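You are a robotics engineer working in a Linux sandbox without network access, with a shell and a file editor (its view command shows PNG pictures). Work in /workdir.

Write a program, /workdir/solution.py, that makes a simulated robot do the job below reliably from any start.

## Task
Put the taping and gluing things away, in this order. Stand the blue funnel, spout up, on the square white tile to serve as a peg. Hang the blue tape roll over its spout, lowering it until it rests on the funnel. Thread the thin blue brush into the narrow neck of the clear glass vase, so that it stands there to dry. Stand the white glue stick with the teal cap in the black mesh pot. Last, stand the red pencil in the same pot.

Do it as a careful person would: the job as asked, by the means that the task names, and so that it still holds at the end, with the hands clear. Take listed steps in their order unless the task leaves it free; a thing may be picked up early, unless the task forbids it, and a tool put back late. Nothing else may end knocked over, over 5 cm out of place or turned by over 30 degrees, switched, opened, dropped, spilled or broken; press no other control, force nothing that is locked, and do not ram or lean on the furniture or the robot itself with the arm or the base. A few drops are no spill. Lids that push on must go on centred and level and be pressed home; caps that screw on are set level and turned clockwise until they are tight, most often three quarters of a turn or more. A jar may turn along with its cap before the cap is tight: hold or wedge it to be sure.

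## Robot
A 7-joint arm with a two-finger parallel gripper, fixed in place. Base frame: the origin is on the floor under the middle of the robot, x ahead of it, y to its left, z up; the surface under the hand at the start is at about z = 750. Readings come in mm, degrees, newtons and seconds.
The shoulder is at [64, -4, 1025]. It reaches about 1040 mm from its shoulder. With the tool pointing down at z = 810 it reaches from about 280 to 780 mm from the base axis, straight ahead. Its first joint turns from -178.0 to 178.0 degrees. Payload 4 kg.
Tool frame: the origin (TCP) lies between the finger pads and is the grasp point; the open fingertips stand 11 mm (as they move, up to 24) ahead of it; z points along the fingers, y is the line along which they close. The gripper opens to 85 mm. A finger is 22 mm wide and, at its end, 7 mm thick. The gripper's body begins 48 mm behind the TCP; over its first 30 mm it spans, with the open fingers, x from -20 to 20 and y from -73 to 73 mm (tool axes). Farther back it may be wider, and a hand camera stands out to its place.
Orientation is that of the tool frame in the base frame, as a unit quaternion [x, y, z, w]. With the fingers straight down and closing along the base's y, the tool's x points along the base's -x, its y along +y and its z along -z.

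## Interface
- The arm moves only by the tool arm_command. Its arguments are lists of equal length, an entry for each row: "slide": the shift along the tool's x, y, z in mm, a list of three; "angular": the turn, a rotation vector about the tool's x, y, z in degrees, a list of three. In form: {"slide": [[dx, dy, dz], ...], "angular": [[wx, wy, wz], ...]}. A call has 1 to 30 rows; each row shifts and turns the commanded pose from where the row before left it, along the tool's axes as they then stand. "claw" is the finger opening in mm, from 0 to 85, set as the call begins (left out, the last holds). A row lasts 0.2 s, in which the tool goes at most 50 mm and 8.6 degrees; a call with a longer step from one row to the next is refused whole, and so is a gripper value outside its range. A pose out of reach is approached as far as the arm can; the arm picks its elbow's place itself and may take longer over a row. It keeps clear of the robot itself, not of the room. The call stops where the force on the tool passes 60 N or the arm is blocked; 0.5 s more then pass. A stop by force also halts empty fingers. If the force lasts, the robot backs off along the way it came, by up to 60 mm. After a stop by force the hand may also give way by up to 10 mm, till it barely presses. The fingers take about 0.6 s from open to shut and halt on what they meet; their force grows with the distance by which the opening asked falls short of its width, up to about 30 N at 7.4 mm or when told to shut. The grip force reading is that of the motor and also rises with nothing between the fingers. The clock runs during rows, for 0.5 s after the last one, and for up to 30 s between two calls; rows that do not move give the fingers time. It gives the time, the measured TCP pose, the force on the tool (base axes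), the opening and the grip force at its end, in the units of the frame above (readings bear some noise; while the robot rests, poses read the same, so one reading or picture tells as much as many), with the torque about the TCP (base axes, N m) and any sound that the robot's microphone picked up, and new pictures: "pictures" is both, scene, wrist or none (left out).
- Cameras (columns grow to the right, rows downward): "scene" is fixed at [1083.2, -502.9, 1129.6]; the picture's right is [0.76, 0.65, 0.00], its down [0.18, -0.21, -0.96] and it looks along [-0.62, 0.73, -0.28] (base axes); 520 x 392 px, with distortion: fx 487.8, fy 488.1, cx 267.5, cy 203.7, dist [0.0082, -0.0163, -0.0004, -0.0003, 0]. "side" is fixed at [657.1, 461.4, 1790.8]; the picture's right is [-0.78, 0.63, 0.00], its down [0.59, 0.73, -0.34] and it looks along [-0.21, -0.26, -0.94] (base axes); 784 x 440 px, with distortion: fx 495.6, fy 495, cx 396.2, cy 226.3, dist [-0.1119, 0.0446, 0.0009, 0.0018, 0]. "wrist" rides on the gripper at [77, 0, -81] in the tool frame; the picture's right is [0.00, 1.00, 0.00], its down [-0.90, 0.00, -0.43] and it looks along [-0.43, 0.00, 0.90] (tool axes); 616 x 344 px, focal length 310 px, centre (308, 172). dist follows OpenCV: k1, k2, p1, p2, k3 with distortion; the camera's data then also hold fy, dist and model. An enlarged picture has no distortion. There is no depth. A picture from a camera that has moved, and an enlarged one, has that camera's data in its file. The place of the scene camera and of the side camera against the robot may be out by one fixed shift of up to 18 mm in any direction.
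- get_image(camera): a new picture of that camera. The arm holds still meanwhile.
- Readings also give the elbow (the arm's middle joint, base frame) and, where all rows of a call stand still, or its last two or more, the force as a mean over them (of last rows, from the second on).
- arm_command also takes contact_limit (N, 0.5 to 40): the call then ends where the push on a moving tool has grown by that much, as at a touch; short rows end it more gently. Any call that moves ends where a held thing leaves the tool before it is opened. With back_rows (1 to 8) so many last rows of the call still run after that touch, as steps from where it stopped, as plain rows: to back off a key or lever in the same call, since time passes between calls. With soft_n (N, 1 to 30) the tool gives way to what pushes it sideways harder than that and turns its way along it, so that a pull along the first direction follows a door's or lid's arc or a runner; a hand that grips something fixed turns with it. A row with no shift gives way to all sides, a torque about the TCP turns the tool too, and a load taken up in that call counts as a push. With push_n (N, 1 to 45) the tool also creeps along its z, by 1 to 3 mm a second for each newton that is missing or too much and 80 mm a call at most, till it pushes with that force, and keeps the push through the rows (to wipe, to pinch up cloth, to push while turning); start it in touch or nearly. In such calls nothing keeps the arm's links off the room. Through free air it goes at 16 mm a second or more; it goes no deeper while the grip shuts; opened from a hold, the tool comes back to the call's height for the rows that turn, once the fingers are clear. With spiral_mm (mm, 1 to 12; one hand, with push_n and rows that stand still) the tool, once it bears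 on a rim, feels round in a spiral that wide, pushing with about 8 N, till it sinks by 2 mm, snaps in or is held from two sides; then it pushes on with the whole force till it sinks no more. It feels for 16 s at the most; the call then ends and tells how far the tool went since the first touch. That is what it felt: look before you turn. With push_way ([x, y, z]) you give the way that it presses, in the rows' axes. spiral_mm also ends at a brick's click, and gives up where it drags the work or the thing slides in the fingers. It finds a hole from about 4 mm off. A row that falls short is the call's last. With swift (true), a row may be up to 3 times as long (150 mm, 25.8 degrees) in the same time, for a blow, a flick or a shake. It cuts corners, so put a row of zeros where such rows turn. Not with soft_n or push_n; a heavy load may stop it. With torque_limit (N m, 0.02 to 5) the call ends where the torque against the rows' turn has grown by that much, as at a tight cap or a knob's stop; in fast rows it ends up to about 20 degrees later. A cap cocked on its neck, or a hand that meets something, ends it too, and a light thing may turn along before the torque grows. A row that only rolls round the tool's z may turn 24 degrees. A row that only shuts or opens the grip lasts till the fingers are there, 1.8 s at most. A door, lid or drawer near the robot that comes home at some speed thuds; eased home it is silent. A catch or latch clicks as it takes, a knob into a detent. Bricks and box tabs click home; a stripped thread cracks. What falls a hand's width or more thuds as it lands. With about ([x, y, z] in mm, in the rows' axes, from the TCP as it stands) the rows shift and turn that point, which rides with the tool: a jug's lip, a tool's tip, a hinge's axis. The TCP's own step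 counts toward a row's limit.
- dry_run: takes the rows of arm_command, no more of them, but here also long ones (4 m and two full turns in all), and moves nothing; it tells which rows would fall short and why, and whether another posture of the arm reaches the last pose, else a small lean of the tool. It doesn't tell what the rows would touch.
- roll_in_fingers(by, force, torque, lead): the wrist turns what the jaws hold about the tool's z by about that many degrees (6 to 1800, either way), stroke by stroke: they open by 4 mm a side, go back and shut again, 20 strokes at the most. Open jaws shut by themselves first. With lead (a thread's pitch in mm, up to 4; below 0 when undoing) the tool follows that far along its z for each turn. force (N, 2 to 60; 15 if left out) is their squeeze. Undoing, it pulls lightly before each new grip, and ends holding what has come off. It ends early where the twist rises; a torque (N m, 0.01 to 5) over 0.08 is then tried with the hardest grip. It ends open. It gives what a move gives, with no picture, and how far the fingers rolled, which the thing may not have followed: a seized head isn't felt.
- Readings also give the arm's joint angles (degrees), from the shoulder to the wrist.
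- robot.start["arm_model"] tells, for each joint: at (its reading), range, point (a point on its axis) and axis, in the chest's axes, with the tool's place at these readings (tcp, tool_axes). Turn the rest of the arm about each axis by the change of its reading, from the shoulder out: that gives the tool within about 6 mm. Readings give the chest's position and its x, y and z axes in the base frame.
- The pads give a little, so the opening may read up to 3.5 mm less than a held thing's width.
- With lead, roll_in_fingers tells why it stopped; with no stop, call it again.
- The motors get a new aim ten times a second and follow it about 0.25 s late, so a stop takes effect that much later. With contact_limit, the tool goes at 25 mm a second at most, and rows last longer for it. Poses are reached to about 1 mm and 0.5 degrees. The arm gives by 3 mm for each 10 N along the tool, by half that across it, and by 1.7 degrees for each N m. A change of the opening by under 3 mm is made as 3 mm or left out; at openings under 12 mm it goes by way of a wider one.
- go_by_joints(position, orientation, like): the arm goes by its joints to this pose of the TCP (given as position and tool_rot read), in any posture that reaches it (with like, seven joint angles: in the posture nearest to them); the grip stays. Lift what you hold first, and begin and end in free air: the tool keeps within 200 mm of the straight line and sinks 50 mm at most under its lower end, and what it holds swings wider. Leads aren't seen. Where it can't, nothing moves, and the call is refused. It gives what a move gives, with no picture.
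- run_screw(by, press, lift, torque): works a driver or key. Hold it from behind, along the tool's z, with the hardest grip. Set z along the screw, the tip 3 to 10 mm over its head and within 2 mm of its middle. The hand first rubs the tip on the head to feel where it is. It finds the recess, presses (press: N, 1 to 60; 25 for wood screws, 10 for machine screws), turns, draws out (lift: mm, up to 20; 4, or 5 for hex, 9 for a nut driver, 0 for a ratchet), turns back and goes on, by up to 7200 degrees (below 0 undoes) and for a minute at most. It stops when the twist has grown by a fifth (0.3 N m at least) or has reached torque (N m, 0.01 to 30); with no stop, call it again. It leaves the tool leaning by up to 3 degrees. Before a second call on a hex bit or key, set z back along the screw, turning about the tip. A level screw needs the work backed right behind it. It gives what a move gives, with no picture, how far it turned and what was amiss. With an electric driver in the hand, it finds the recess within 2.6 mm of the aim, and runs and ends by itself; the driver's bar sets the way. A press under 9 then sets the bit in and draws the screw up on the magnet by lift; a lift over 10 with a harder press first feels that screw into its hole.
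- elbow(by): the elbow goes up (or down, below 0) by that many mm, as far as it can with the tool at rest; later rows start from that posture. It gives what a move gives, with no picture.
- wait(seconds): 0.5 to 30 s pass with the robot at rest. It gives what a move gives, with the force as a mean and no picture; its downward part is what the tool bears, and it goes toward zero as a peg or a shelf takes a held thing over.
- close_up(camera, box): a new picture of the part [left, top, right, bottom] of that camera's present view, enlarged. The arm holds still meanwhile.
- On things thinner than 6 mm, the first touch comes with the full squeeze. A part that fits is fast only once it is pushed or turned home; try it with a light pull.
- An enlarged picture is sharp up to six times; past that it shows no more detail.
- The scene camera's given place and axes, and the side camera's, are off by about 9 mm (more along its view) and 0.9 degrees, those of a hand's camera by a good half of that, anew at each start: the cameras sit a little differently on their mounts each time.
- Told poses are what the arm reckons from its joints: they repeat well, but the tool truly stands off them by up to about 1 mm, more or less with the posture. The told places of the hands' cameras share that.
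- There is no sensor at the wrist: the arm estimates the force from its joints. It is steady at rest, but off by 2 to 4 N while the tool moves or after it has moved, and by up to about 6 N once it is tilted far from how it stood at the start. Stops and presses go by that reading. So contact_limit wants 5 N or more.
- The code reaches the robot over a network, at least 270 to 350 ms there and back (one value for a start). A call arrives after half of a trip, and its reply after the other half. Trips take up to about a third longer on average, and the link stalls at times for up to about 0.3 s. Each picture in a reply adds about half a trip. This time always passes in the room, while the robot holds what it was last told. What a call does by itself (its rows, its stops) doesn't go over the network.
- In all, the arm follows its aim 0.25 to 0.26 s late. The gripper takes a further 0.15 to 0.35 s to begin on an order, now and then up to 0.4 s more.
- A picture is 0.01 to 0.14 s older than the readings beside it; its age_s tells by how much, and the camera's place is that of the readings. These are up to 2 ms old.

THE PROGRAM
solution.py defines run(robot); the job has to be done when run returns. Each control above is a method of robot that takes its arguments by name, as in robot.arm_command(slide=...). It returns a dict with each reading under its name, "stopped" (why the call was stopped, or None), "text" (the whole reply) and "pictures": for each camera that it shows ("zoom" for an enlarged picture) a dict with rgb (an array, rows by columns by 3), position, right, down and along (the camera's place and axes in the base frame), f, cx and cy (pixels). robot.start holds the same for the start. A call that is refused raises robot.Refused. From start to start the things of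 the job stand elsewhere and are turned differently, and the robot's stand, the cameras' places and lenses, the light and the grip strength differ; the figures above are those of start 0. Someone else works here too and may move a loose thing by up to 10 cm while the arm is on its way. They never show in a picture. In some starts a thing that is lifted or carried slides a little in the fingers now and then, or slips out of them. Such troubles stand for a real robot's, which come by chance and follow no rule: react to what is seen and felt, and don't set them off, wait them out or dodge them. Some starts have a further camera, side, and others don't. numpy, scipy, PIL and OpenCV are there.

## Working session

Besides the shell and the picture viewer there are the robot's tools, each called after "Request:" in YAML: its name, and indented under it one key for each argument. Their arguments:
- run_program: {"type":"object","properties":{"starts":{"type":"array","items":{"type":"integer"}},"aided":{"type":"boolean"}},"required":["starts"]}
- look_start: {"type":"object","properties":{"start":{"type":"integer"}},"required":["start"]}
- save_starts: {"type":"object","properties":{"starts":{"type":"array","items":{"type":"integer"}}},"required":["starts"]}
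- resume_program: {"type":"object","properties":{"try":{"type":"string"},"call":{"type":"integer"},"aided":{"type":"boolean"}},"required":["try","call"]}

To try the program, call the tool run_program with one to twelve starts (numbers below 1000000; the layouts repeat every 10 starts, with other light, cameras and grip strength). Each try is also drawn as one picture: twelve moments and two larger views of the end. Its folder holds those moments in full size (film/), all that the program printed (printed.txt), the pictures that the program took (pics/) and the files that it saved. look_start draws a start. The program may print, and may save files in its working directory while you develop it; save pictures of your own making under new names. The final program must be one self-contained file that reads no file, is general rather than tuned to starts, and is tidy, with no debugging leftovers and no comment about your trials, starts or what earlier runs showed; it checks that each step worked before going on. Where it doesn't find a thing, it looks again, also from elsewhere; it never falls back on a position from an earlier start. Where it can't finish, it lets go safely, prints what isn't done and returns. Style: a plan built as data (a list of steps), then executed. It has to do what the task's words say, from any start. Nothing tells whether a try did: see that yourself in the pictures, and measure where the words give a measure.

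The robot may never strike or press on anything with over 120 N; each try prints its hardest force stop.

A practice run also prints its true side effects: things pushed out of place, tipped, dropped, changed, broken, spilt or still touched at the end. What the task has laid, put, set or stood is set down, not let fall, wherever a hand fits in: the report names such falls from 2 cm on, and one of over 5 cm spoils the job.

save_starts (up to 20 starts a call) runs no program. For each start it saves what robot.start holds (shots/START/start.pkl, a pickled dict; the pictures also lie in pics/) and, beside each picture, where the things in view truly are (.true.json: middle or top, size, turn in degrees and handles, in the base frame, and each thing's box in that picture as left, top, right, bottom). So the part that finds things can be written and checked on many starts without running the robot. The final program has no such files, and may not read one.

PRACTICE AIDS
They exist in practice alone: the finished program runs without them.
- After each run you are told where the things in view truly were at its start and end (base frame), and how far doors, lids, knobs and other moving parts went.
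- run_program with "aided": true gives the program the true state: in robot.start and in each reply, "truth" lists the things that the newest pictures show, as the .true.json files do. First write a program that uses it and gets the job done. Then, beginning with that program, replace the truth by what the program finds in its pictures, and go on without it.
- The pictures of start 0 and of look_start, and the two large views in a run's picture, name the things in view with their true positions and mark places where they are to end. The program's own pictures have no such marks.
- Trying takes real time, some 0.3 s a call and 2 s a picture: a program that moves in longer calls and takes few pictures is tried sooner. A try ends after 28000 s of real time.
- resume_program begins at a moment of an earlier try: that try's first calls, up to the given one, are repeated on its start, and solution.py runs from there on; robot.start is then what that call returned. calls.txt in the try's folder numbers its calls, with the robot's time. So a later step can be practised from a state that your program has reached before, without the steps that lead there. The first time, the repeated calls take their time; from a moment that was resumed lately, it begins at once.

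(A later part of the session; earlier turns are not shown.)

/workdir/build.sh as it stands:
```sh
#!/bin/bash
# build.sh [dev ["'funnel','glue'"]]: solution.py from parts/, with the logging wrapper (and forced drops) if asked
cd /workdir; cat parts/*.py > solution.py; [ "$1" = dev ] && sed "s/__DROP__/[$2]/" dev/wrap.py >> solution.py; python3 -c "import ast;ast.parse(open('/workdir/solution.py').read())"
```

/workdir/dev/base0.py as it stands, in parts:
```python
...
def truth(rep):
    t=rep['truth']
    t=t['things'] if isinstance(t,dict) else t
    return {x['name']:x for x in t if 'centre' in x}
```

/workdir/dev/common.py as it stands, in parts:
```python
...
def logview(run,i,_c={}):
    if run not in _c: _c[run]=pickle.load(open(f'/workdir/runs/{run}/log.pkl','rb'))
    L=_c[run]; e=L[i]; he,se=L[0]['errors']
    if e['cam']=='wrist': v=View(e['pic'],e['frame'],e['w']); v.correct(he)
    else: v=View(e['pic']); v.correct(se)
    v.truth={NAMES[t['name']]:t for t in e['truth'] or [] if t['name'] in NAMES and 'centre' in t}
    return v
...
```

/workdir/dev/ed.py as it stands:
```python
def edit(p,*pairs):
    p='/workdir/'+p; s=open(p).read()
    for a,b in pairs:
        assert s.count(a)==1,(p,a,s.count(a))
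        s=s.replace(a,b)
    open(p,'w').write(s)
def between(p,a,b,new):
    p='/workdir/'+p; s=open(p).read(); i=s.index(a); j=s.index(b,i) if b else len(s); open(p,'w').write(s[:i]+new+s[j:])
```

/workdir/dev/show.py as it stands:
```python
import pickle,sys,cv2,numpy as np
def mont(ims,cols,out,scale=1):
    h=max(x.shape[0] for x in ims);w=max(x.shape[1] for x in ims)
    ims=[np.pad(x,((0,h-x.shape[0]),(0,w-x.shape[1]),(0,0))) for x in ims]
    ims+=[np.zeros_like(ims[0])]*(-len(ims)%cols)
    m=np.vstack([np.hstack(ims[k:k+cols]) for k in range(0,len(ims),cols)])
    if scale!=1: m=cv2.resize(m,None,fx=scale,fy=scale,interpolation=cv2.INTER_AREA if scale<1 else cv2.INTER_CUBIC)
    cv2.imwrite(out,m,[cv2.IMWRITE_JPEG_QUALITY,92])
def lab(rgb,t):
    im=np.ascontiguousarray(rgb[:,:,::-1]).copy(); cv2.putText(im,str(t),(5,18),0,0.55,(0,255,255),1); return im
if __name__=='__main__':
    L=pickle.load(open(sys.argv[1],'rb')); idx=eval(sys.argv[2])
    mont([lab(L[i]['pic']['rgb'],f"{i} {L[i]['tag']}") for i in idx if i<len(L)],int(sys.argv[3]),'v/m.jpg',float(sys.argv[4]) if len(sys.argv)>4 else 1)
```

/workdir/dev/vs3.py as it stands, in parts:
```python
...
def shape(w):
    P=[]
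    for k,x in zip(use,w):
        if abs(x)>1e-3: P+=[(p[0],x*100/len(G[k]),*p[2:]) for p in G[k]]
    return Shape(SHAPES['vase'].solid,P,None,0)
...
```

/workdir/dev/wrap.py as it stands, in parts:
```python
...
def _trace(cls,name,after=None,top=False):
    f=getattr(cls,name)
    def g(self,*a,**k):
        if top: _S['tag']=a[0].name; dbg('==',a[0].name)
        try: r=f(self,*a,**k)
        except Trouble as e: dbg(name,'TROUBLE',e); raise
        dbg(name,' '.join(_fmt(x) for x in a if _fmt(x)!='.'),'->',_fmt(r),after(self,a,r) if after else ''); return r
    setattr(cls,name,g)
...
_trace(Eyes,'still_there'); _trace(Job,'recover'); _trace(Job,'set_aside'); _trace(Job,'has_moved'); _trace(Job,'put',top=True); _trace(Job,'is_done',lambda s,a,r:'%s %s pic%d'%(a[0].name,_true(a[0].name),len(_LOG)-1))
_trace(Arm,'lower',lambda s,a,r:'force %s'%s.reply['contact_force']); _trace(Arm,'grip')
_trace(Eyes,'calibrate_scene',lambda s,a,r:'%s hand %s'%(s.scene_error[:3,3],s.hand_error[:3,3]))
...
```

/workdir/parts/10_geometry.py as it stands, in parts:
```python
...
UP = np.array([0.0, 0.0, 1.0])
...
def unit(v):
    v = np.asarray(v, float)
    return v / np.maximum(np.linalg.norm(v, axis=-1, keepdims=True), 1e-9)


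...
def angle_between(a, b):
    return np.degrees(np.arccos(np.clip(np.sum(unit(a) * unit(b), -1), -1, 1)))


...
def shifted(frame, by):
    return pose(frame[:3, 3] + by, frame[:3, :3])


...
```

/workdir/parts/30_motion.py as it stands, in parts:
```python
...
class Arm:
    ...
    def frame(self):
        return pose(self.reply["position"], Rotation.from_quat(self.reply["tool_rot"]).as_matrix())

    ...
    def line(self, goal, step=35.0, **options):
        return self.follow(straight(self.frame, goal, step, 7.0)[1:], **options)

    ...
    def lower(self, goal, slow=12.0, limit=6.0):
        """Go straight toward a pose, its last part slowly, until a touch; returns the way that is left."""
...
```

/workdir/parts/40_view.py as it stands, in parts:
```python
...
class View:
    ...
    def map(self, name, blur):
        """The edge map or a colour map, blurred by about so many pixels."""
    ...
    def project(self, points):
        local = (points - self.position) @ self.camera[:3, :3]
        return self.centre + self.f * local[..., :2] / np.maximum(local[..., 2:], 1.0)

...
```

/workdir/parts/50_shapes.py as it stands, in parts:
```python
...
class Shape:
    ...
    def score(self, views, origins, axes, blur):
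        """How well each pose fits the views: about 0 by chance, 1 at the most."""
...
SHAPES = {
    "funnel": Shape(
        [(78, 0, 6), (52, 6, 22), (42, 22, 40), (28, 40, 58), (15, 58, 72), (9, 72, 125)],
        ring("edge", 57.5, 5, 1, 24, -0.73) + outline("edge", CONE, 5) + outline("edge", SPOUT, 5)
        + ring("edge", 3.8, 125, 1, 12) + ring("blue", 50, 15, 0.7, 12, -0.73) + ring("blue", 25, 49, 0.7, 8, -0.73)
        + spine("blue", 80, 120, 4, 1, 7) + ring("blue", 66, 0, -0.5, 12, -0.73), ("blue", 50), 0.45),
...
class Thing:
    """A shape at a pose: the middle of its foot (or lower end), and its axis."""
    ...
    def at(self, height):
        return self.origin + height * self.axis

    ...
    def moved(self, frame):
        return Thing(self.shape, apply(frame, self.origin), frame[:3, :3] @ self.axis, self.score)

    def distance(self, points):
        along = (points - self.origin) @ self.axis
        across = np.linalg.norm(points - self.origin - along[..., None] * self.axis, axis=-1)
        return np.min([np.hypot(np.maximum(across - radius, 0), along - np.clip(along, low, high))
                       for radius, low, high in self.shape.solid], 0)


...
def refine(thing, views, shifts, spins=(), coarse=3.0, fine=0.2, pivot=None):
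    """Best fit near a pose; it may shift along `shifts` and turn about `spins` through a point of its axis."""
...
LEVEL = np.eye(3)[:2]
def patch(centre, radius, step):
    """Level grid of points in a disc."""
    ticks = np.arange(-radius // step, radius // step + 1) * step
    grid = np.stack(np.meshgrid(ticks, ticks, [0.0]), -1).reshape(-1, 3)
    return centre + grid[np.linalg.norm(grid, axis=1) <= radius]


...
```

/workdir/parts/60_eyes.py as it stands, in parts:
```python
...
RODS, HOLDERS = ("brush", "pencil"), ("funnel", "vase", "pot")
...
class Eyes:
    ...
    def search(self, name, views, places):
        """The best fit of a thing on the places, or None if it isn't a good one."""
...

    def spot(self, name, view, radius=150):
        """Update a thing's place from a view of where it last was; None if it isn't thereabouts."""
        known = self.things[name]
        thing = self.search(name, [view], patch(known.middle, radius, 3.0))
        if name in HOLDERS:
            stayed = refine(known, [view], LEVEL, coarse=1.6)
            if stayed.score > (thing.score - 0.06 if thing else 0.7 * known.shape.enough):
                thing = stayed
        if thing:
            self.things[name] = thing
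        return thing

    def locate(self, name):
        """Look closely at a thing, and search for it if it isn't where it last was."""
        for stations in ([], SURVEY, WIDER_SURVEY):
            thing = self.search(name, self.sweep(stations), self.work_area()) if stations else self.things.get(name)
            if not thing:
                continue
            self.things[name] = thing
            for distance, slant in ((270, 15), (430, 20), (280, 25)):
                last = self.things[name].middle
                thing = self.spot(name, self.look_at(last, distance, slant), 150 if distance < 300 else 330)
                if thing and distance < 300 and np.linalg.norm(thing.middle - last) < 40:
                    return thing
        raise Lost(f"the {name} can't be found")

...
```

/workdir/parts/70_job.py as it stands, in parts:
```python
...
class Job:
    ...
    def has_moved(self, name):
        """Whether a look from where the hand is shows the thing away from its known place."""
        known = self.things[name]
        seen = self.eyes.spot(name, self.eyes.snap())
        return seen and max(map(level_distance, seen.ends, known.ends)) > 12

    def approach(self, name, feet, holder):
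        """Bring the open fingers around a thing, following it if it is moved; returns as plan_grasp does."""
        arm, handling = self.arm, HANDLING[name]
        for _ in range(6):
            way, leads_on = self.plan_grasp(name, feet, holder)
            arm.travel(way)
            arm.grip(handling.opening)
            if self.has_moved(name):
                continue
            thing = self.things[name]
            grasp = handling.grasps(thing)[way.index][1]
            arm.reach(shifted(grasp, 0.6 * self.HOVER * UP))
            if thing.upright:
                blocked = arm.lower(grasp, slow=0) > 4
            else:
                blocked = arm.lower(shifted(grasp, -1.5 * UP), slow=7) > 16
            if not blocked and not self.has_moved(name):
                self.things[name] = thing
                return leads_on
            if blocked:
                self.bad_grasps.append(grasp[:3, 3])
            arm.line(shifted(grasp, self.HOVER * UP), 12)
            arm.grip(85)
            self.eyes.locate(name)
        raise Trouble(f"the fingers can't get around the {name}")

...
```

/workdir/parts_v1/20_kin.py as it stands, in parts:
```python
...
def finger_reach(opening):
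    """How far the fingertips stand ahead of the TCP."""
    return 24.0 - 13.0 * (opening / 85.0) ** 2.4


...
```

```bash
cd /workdir && cat > /tmp/e.py <<'EOF'
exec(open('dev/ed.py').read())
between('parts/60_eyes.py','    def spot(','    def locate(self','''    def spot(self, name, view, radius=150):
        """Update a thing's place from a view of where it last was; None if it isn't thereabouts.

        In doubt it has stayed there. A holder counts as seen even if what it holds hides part of it.
        """
        known = self.things[name]
        thing = self.search(name, [view], patch(known.middle, radius, 3.0))
        stayed = refine(known, [view], LEVEL, [] if known.upright else [UP], coarse=1.6)
        if thing and stayed.score > thing.score - 0.06 and stayed.shift_from(thing) > 12:
            thing = stayed
        elif not thing and name in HOLDERS and stayed.score > 0.7 * known.shape.enough:
            thing = stayed
        if thing:
            self.things[name] = thing
        return thing

''')
edit('parts/50_shapes.py',('''    def distance(self, points):''','''    def shift_from(self, other):
        return max(map(level_distance, self.ends, other.ends))

    def distance(self, points):'''))
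edit('parts/70_job.py',("max(map(level_distance, seen.ends, known.ends)) > 12","seen.shift_from(known) > 12"),
("""            if thing.upright:
                blocked = arm.lower(grasp, slow=0) > 4
            else:
                blocked = arm.lower(shifted(grasp, -1.5 * UP), slow=7) > 16
""","""            blocked = arm.lower(grasp, slow=0) > 4 if thing.upright else not self.touch_down(grasp, handling)
"""),
("    def approach(self, name, feet, holder):",'''    def touch_down(self, grasp, handling):
        """Feel for the ground beside a lying thing, then rise enough for the fingers to close without scraping it."""
        left = self.arm.lower(shifted(grasp, -8 * UP), slow=15)
        rise = finger_reach(2 * handling.radius) - finger_reach(handling.opening) + 0.7
        self.arm.line(shifted(self.arm.frame, rise * UP))
        return left < 23

    def approach(self, name, feet, holder):'''))
edit('dev/wrap.py',("_trace(Arm,'grip')","_trace(Arm,'grip',lambda s,a,r:'z %.1f f %s'%(s.frame[2,3],s.reply['contact_force']))"))
EOF
python3 /tmp/e.py; ./build.sh dev "'glue'"
```

```text
(no output)
```

Request:
run_program:
  starts: [14,16,19]
  aided: true

```text
start 14: the program ran to its end; ended at 373 s after 197 calls; force stops 0; side effects: none; picture: runs/019_start14/film.png
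truly, at the start (base frame, mm): funnel middle [411.0, 521.0, 812.0], turned -109.0 degrees; ceramic tile top [247.0, 361.0, 758.0], turned -45.0 degrees; masking tape middle [322.0, 178.0, 762.0], turned 42.0 degrees; glue brush middle [725.0, 8.0, 755.0], turned 145.0 degrees; bud vase middle [602.0, 157.0, 825.0], turned 179.0 degrees; glue stick middle [363.0, 91.0, 798.0], turned 129.0 degrees; pen pot middle [530.0, -26.0, 799.0], turned -7.0 degrees; pencil middle [680.0, -77.0, 754.0], turned 171.0 degrees; dish of fabric glue middle [522.0, 310.0, 756.0], turned -45.0 degrees; brooch plate middle [582.0, 250.0, 751.0], turned -45.0 degrees; petal pattern middle [580.0, 366.0, 751.0], its own corners [[548.0, 357.0, 751.0], [584.0, 337.0, 751.0], [608.0, 367.0, 751.0], [578.0, 396.0, 751.0]], 100% lying open; black petal pattern middle [582.0, 366.0, 750.0], its own corners [[555.0, 365.0, 750.0], [585.0, 336.0, 750.0], [610.0, 361.0, 750.0], [581.0, 397.0, 750.0]], 100% lying open
truly, at the end (base frame, mm): funnel middle [233.0, 359.0, 820.0], turned -155.0 degrees; ceramic tile top [247.0, 361.0, 758.0], turned -45.0 degrees; masking tape middle [242.0, 364.0, 804.0], turned 36.0 degrees; glue brush middle [602.0, 155.0, 875.0], turned 102.0 degrees; bud vase middle [602.0, 157.0, 825.0], turned 179.0 degrees; glue stick middle [529.0, -24.0, 802.0], turned 84.0 degrees; pen pot middle [530.0, -26.0, 799.0], turned -7.0 degrees; pencil middle [513.0, -53.0, 840.0], turned -118.0 degrees
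Trouble while trying to stand the glue stick in the pot: it slipped out of the fingers.
Done: stand the funnel on the tile.
Done: hang the tape over the funnel.
Done: thread the brush into the vase.
Done: stand the glue stick in the pot.
Done: stand the pencil in the pot.

start 16: the program ran to its end; ended at 551 s after 301 calls; force stops 0; side effects: none; picture: runs/019_start16/film.png
truly, at the start (base frame, mm): funnel middle [366.0, 609.0, 812.0], turned 61.0 degrees; ceramic tile top [212.0, 467.0, 758.0], turned -45.0 degrees; masking tape middle [392.0, 357.0, 762.0], turned 39.0 degrees; glue brush middle [661.0, 265.0, 755.0], turned 122.0 degrees; bud vase middle [557.0, 232.0, 825.0], turned 90.0 degrees; glue stick middle [324.0, 177.0, 798.0], turned 6.0 degrees; pen pot middle [651.0, -65.0, 799.0], turned -77.0 degrees; pencil middle [484.0, 53.0, 754.0], turned 146.0 degrees
truly, at the end (base frame, mm): funnel middle [222.0, 472.0, 820.0], turned 26.0 degrees; ceramic tile top [212.0, 467.0, 758.0], turned -45.0 degrees; masking tape middle [212.0, 469.0, 803.0], turned 55.0 degrees; glue brush middle [556.0, 233.0, 874.0], turned 91.0 degrees; bud vase middle [557.0, 232.0, 825.0], turned 90.0 degrees; glue stick middle [647.0, -60.0, 802.0], turned 2.0 degrees; pen pot middle [650.0, -64.0, 799.0], turned -77.0 degrees; pencil middle [662.0, -94.0, 840.0], turned -55.0 degrees; petal tray middle [849.0, -212.0, 759.0], turned -45.0 degrees
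truly, parts that move: lighter trigger slides from 0 (shut) to 8 (open) mm: -0 at the start, -0 to -0 on the way, -0 at the end
Trouble while trying to hang the tape over the funnel: it slipped out of the fingers.
Trouble while trying to hang the tape over the funnel: it slipped out of the fingers.
Trouble while trying to thread the brush into the vase: the brush meets something on its way down.
Trouble while trying to stand the glue stick in the pot: it slipped out of the fingers.
Done: stand the funnel on the tile.
Done: hang the tape over the funnel.
Done: thread the brush into the vase.
Done: stand the glue stick in the pot.
Done: stand the pencil in the pot.

start 19: the program ran to its end; ended at 879 s after 546 calls; force stops 0; side effects: pencil on the floor; picture: runs/019_start19/film.png
truly, at the start (base frame, mm): funnel middle [452.0, 577.0, 812.0], turned 46.0 degrees; ceramic tile top [283.0, 467.0, 758.0], turned -45.0 degrees; masking tape middle [364.0, 267.0, 762.0], turned 23.0 degrees; glue brush middle [812.0, 154.0, 755.0], turned -74.0 degrees; bud vase middle [694.0, 275.0, 825.0], turned -153.0 degrees; glue stick middle [627.0, 130.0, 798.0], turned 26.0 degrees; pen pot middle [800.0, -7.0, 799.0], turned 52.0 degrees; pencil middle [602.0, 21.0, 754.0], turned 118.0 degrees; ceramic tile middle [283.0, 467.0, 754.0], turned -45.0 degrees
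truly, at the end (base frame, mm): funnel middle [276.0, 472.0, 820.0], turned 8.0 degrees; ceramic tile top [283.0, 467.0, 758.0], turned -45.0 degrees; masking tape middle [267.0, 471.0, 805.0], turned 53.0 degrees; glue brush middle [694.0, 275.0, 874.0], turned 26.0 degrees; bud vase middle [694.0, 275.0, 825.0], turned -153.0 degrees; glue stick middle [800.0, -6.0, 802.0], turned -60.0 degrees; pen pot middle [800.0, -7.0, 799.0], turned 52.0 degrees; pencil middle [276.0, -315.0, 4.0], turned -147.0 degrees; small ball iron middle [849.0, 256.0, 763.0], turned -40.0 degrees; silk petal middle [815.0, 342.0, 759.0], its own corners [[789.0, 344.0, 757.0], [812.0, 314.0, 757.0], [839.0, 351.0, 761.0], [813.0, 365.0, 757.0]], 100% lying open; silk petal middle [810.0, 343.0, 756.0], its own corners [[784.0, 346.0, 756.0], [812.0, 314.0, 756.0], [839.0, 344.0, 757.0], [813.0, 370.0, 756.0]], 100% lying open; silk petal middle [864.0, 332.0, 757.0], its own corners [[840.0, 327.0, 758.0], [855.0, 307.0, 757.0], [889.0, 331.0, 757.0], [855.0, 363.0, 760.0]], 100% lying open; silk petal middle [840.0, 352.0, 756.0], its own corners [[816.0, 351.0, 756.0], [838.0, 326.0, 756.0], [861.0, 348.0, 757.0], [847.0, 382.0, 757.0]], 100% lying open; petal tray middle [919.0, -212.0, 759.0], turned -45.0 degrees; long lighter middle [1035.0, -22.0, 760.0], turned -45.0 degrees
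truly, parts that move: lighter trigger slides from 0 (shut) to 8 (open) mm: -0 at the start, -0 to -0 on the way, -0 at the end
Trouble while trying to stand the glue stick in the pot: it slipped out of the fingers.
Trouble while trying to stand the glue stick in the pot: it slipped out of the fingers.
Trouble while trying to stand the pencil in the pot: the pencil can't be found.
Trouble while trying to stand the pencil in the pot: the pencil can't be found.
Done: stand the funnel on the tile.
Done: hang the tape over the funnel.
Done: thread the brush into the vase.
Done: stand the glue stick in the pot.
NOT done: stand the pencil in the pot.
```

```bash
cd /workdir; F='s/the force on the tool changed.*tool got//; s/the commanded pose.*one//'; sed -n '/== brush/,/recover/p' runs/019_start16/dbg.txt | sed "$F" | cut -c1-215 | sed -n '9,40p'; echo; grep -E "INJECT|MOVED|TROUBLE|set_aside|carry" runs/019_start19/dbg.txt | cut -c1-170 | head -20
```

```text
[142 251s] lower F[638.8 306.7 768.2] z[ -0. -16. -99.] -> 8.1 force [0.5, 0.0, -0.1]
[144 252s] search brush -> o[723.4 166.3 755. ] ax(122,tilt 90.0) s0.59 [663.6 261.6 755. ] TRUE [661.0, 265.0, 755.0] yaw 122.0 tilt 0 pic49
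[144 252s] has_moved brush -> False 
[145 255s] grip 0 -> 7.6 z 777.6 f [0.7, 0.1, -0.8]
[146 257s] pick brush vase -> True held o[-155.3    0.    44.8] ax[ 99.   -0.  -13.9] s0.69 mid[662.6 265.2 814.4] tilt 89.9 w7.6 TRUE [662.0, 266.0, 815.0] yaw 121.0 tilt 4 pic49
[150 266s] carry vase -> None F[ 554.6  209.2 1087.8] z[ 17.  98. -14.] q[-28.  39. -25. 103. -75.  72. 136.]
[151 266s] seen_shift o[558.3 232.1 750. ] ax(0,tilt 0.0) s0.35 60 -> o[559.2 231.3 747.9] ax(0,tilt 0.0) s0.33 shift [ 0.9 -0.8 -2.1] pic50
[151 266s] still_there vase -> True 
[153 266s] measure_hold  -> True held o[-162.   -0.   63.] ax[ 98.1  -0.  -19.5] s0.61 mid[ 560.4  242.3 1031. ] tilt 3.4 w7.6 TRUE [559.0, 235.0, 1041.0] yaw -101.0 tilt 93 pic52
[155 272s]    STOP arm_command stopped in row 10:  [553.2, 202.4, 1043.8] [0.8, -5.4, -0.7] 7.6
[155 272s] lower F[552.9 202.4 922.7] z[ 17.  97. -19.] -> 121.1 force [0.8, -5.4, -0.7]
[157 275s] carry vase -> None F[ 553.2  202.4 1099.5] z[ 17.  97. -19.] q[-28.  35. -24. 101. -72.  72. 131.]
[158 275s] seen_shift o[558.3 232.1 750. ] ax(0,tilt 0.0) s0.35 60 -> o[559.2 231.3 747.9] ax(0,tilt 0.0) s0.33 shift [ 0.9 -0.8 -2.1] pic53
[158 275s] still_there vase -> True 
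[160 275s] measure_hold  -> True held o[-162.   -0.   63.] ax[ 98.1  -0.  -19.5] s0.61 mid[ 558.4  232.3 1040.9] tilt 0.1 w7.6 TRUE [557.0, 225.0, 1051.0] yaw 44.0 tilt 90 pic55
[162 281s]    STOP arm_command stopped in row 11:  [552.8, 202.4, 1044.0] [-0.6, -5.7, 0.2] 7.6
[162 281s] lower F[553.1 202.4 922.7] z[ 17.  97. -19.] -> 121.3 force [-0.6, -5.7, 0.2]
[164 284s] carry vase -> None F[ 553.4  202.1 1099.9] z[ 18.  97. -19.] q[-29.  35. -24. 102. -73.  72. 131.]
[165 284s] seen_shift o[558.3 232.1 750. ] ax(0,tilt 0.0) s0.35 60 -> o[559.2 231.3 747.9] ax(0,tilt 0.0) s0.33 shift [ 0.9 -0.8 -2.1] pic56
[165 284s] still_there vase -> True 
[167 284s] measure_hold  -> True held o[-158.2   -0.    65.5] ax[ 97.6  -0.  -21.6] s0.62 mid[ 558.8  232.7 1044.5] tilt 1.4 w7.6 TRUE [557.0, 226.0, 1052.0] yaw -55.0 tilt 90 pic58
[169 290s]    STOP arm_command stopped in row 10:  [553.3, 203.2, 1044.3] [-1.2, -4.0, -0.5] 7.6
[169 290s] lower F[553.  202.9 920.1] z[ 17.  96. -22.] -> 124.2 force [-1.2, -4.0, -0.5]
[170 292s] put TROUBLE the brush meets something on its way down
[176 305s] lower F[375.  410.3 779.6] z[ -0. -23. -97.] -> 1.4 force [1.7, 0.1, 2.0]
[177 306s] grip 31.6 -> 31.6 z 779.9 f [0.7, 0.3, 0.1]
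[179 310s] grip 85 -> 85.2 z 849.4 f [0.4, -0.4, -1.4]
[179 310s] set_aside  -> None 
[179 310s] recover  -> None 
[184 320s] == brush
[186 323s] search vase -> o[557.9 231.9 750. ] ax(0,tilt 0.0) s0.34 [557.9 231.9 825. ] TRUE [557.0, 232.0, 825.0] yaw 90.0 tilt 0 pic61
[189 328s] search brush -> o[434.1 259.5 755. ] ax(112,tilt 90.0) s0.69 [391.7 363.7 755. ] TRUE [391.0, 364.0, 756.0] yaw 111.0 tilt 6 pic62

[42 102s] carry tile -> None F[282.1 464.2 922.9] z[  -1.   -0. -100.] q[68. 34.  7. 83. -5. 64. 20.]
[71 154s] carry funnel -> None F[281.9 509.6 954. ] z[ 63. -11. -77.] q[  82.   40.   -9.   80.   47.   75. -118.]
[103 218s] carry vase -> None F[ 673.6  285.  1080.8] z[ 85. -49.  21.] q[  52.   57.    1.   82.  104.   93. -140.]
[111 236s]    MOVED funnel [292.0, 465.0, 820.0] -> [276.0, 472.0, 820.0] tilt 0 arm_command tcp [622.2, 314.8, 901.3]
[111 236s]    MOVED tape [282.0, 464.0, 805.0] -> [267.0, 471.0, 805.0] tilt 1 arm_command tcp [622.2, 314.8, 901.3]
[133 272s]    INJECT drop glue [627.3 129.4 941.7]
[134 273s]    MOVED pencil [602.0, 21.0, 754.0] -> [598.0, -99.0, 741.0] tilt 24 arm_command tcp [725.1, 51.9, 979.1]
[135 275s]    MOVED pencil [598.0, -99.0, 741.0] -> [276.0, -315.0, 4.0] tilt 180 arm_command tcp [724.6, 51.4, 979.2]
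[135 275s] carry TROUBLE it slipped out of the fingers
[135 275s] put TROUBLE it slipped out of the fingers
[169 344s] set_aside  -> None 
[182 366s] carry TROUBLE it slipped out of the fingers
[182 366s] put TROUBLE it slipped out of the fingers
[183 368s]    MOVED glue [499.0, 183.0, 802.0] -> [499.0, 183.0, 798.0] tilt 0 arm_command tcp [553.0, 147.1, 953.4]
[215 426s] carry pot -> None F[800.4  -6.5 980.6] z[ 24.   9. -97.] q[  -3.   57.    2.   28.   -8.   81. -156.]
[370 626s] put TROUBLE the pencil can't be found
[520 816s] put TROUBLE the pencil can't be found
```

```bash
cd /workdir && cat > /tmp/t.py <<'EOF'
exec(open('/workdir/dev/common.py').read())
run='019_start16'
w,z=logview(run,51),logview(run,52); S=SHAPES['brush']
est=Thing(S,np.array([-162,0,63.]),unit([98.1,0,-19.5])).moved(w.tool); old=Thing(S,np.array([-155.3,0,44.8]),unit([99,0,-13.9])).moved(w.tool)
print(w.truth['brush'],z.rgb.shape,z.f,'side-on',angle_between((est.middle-z.position)*[1,1,0],w.tool[:3,1]))
for t in (est,old): print(t.middle,[S.score([v],t.origin[None],t.axis,.45) for v in (w,z)])
def dr(v,k):
    im=cv2.resize(np.ascontiguousarray(v.rgb[:,:,::-1]),None,fx=k,fy=k,interpolation=cv2.INTER_CUBIC)
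    for t,c in ((est,(0,0,255)),(old,(0,255,0))):
        for h in (0,40,80,120,165,198,225): cv2.circle(im,tuple(((v.project(t.at(h))+.5)*k).astype(int).tolist()),3,c,1)
    return im
mont([dr(w,1),dr(z,560/z.rgb.shape[0])],2,'v/m.jpg')
EOF
python3 /tmp/t.py
```

```text
{'name': 'glue brush', 'centre': [559.0, 235.0, 1041.0], 'size': [225.0, 9.0, 10.0], 'yaw': -101.0, 'tilt': 93, 'foot_top_z': [928.0, 1154.0]} (392, 520, 3) 1022.7 side-on 121.21017030756234
[ 560.4   242.35 1031.03] [array([0.51]), array([0.54])]
[ 558.56  231.77 1040.35] [array([0.49]), array([0.05])]
```

View /workdir/v/m.jpg

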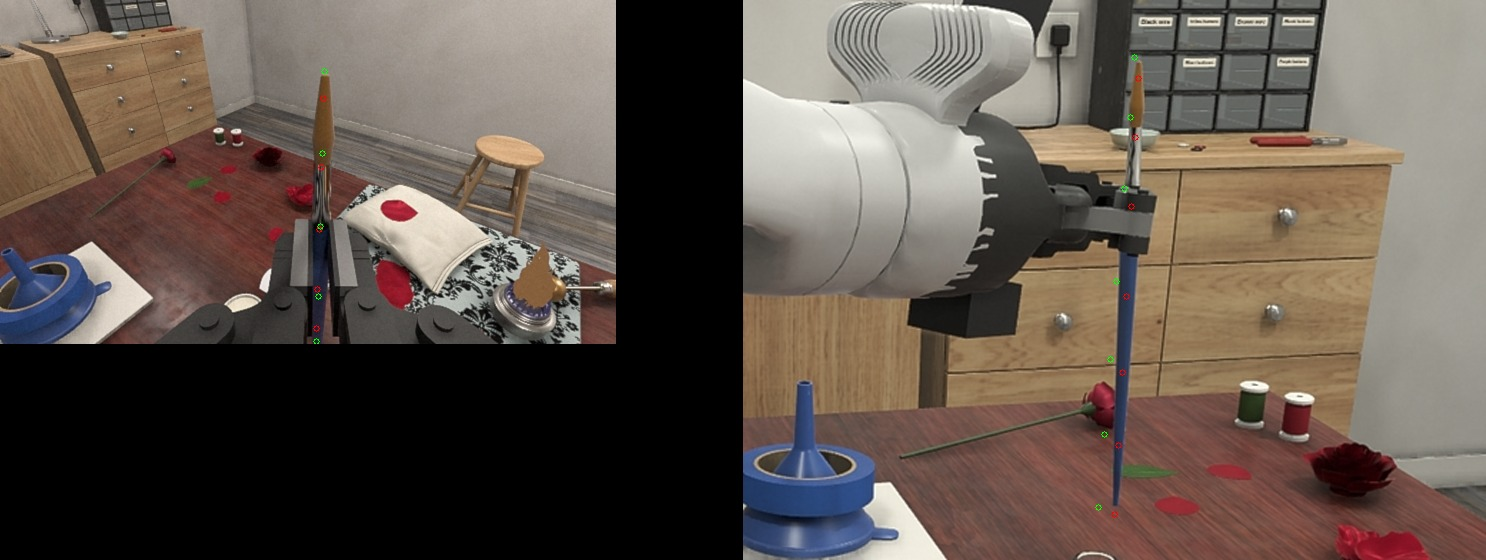

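```bash
cd /workdir && wc -l parts/*.py && cat build.sh
```

```text
   98 parts/10_geometry.py
   90 parts/20_kin.py
  218 parts/30_motion.py
  136 parts/40_view.py
  308 parts/50_shapes.py
  188 parts/60_eyes.py
   94 parts/65_grasps.py
  380 parts/70_job.py
 1512 total
#!/bin/bash
# build.sh [dev ["'funnel','glue'"]]: solution.py from parts/, with the logging wrapper (and forced drops) if asked
cd /workdir; cat parts/*.py > solution.py; [ "$1" = dev ] && sed "s/__DROP__/[$2]/" dev/wrap.py >> solution.py; python3 -c "import ast;ast.parse(open('/workdir/solution.py').read())"
```

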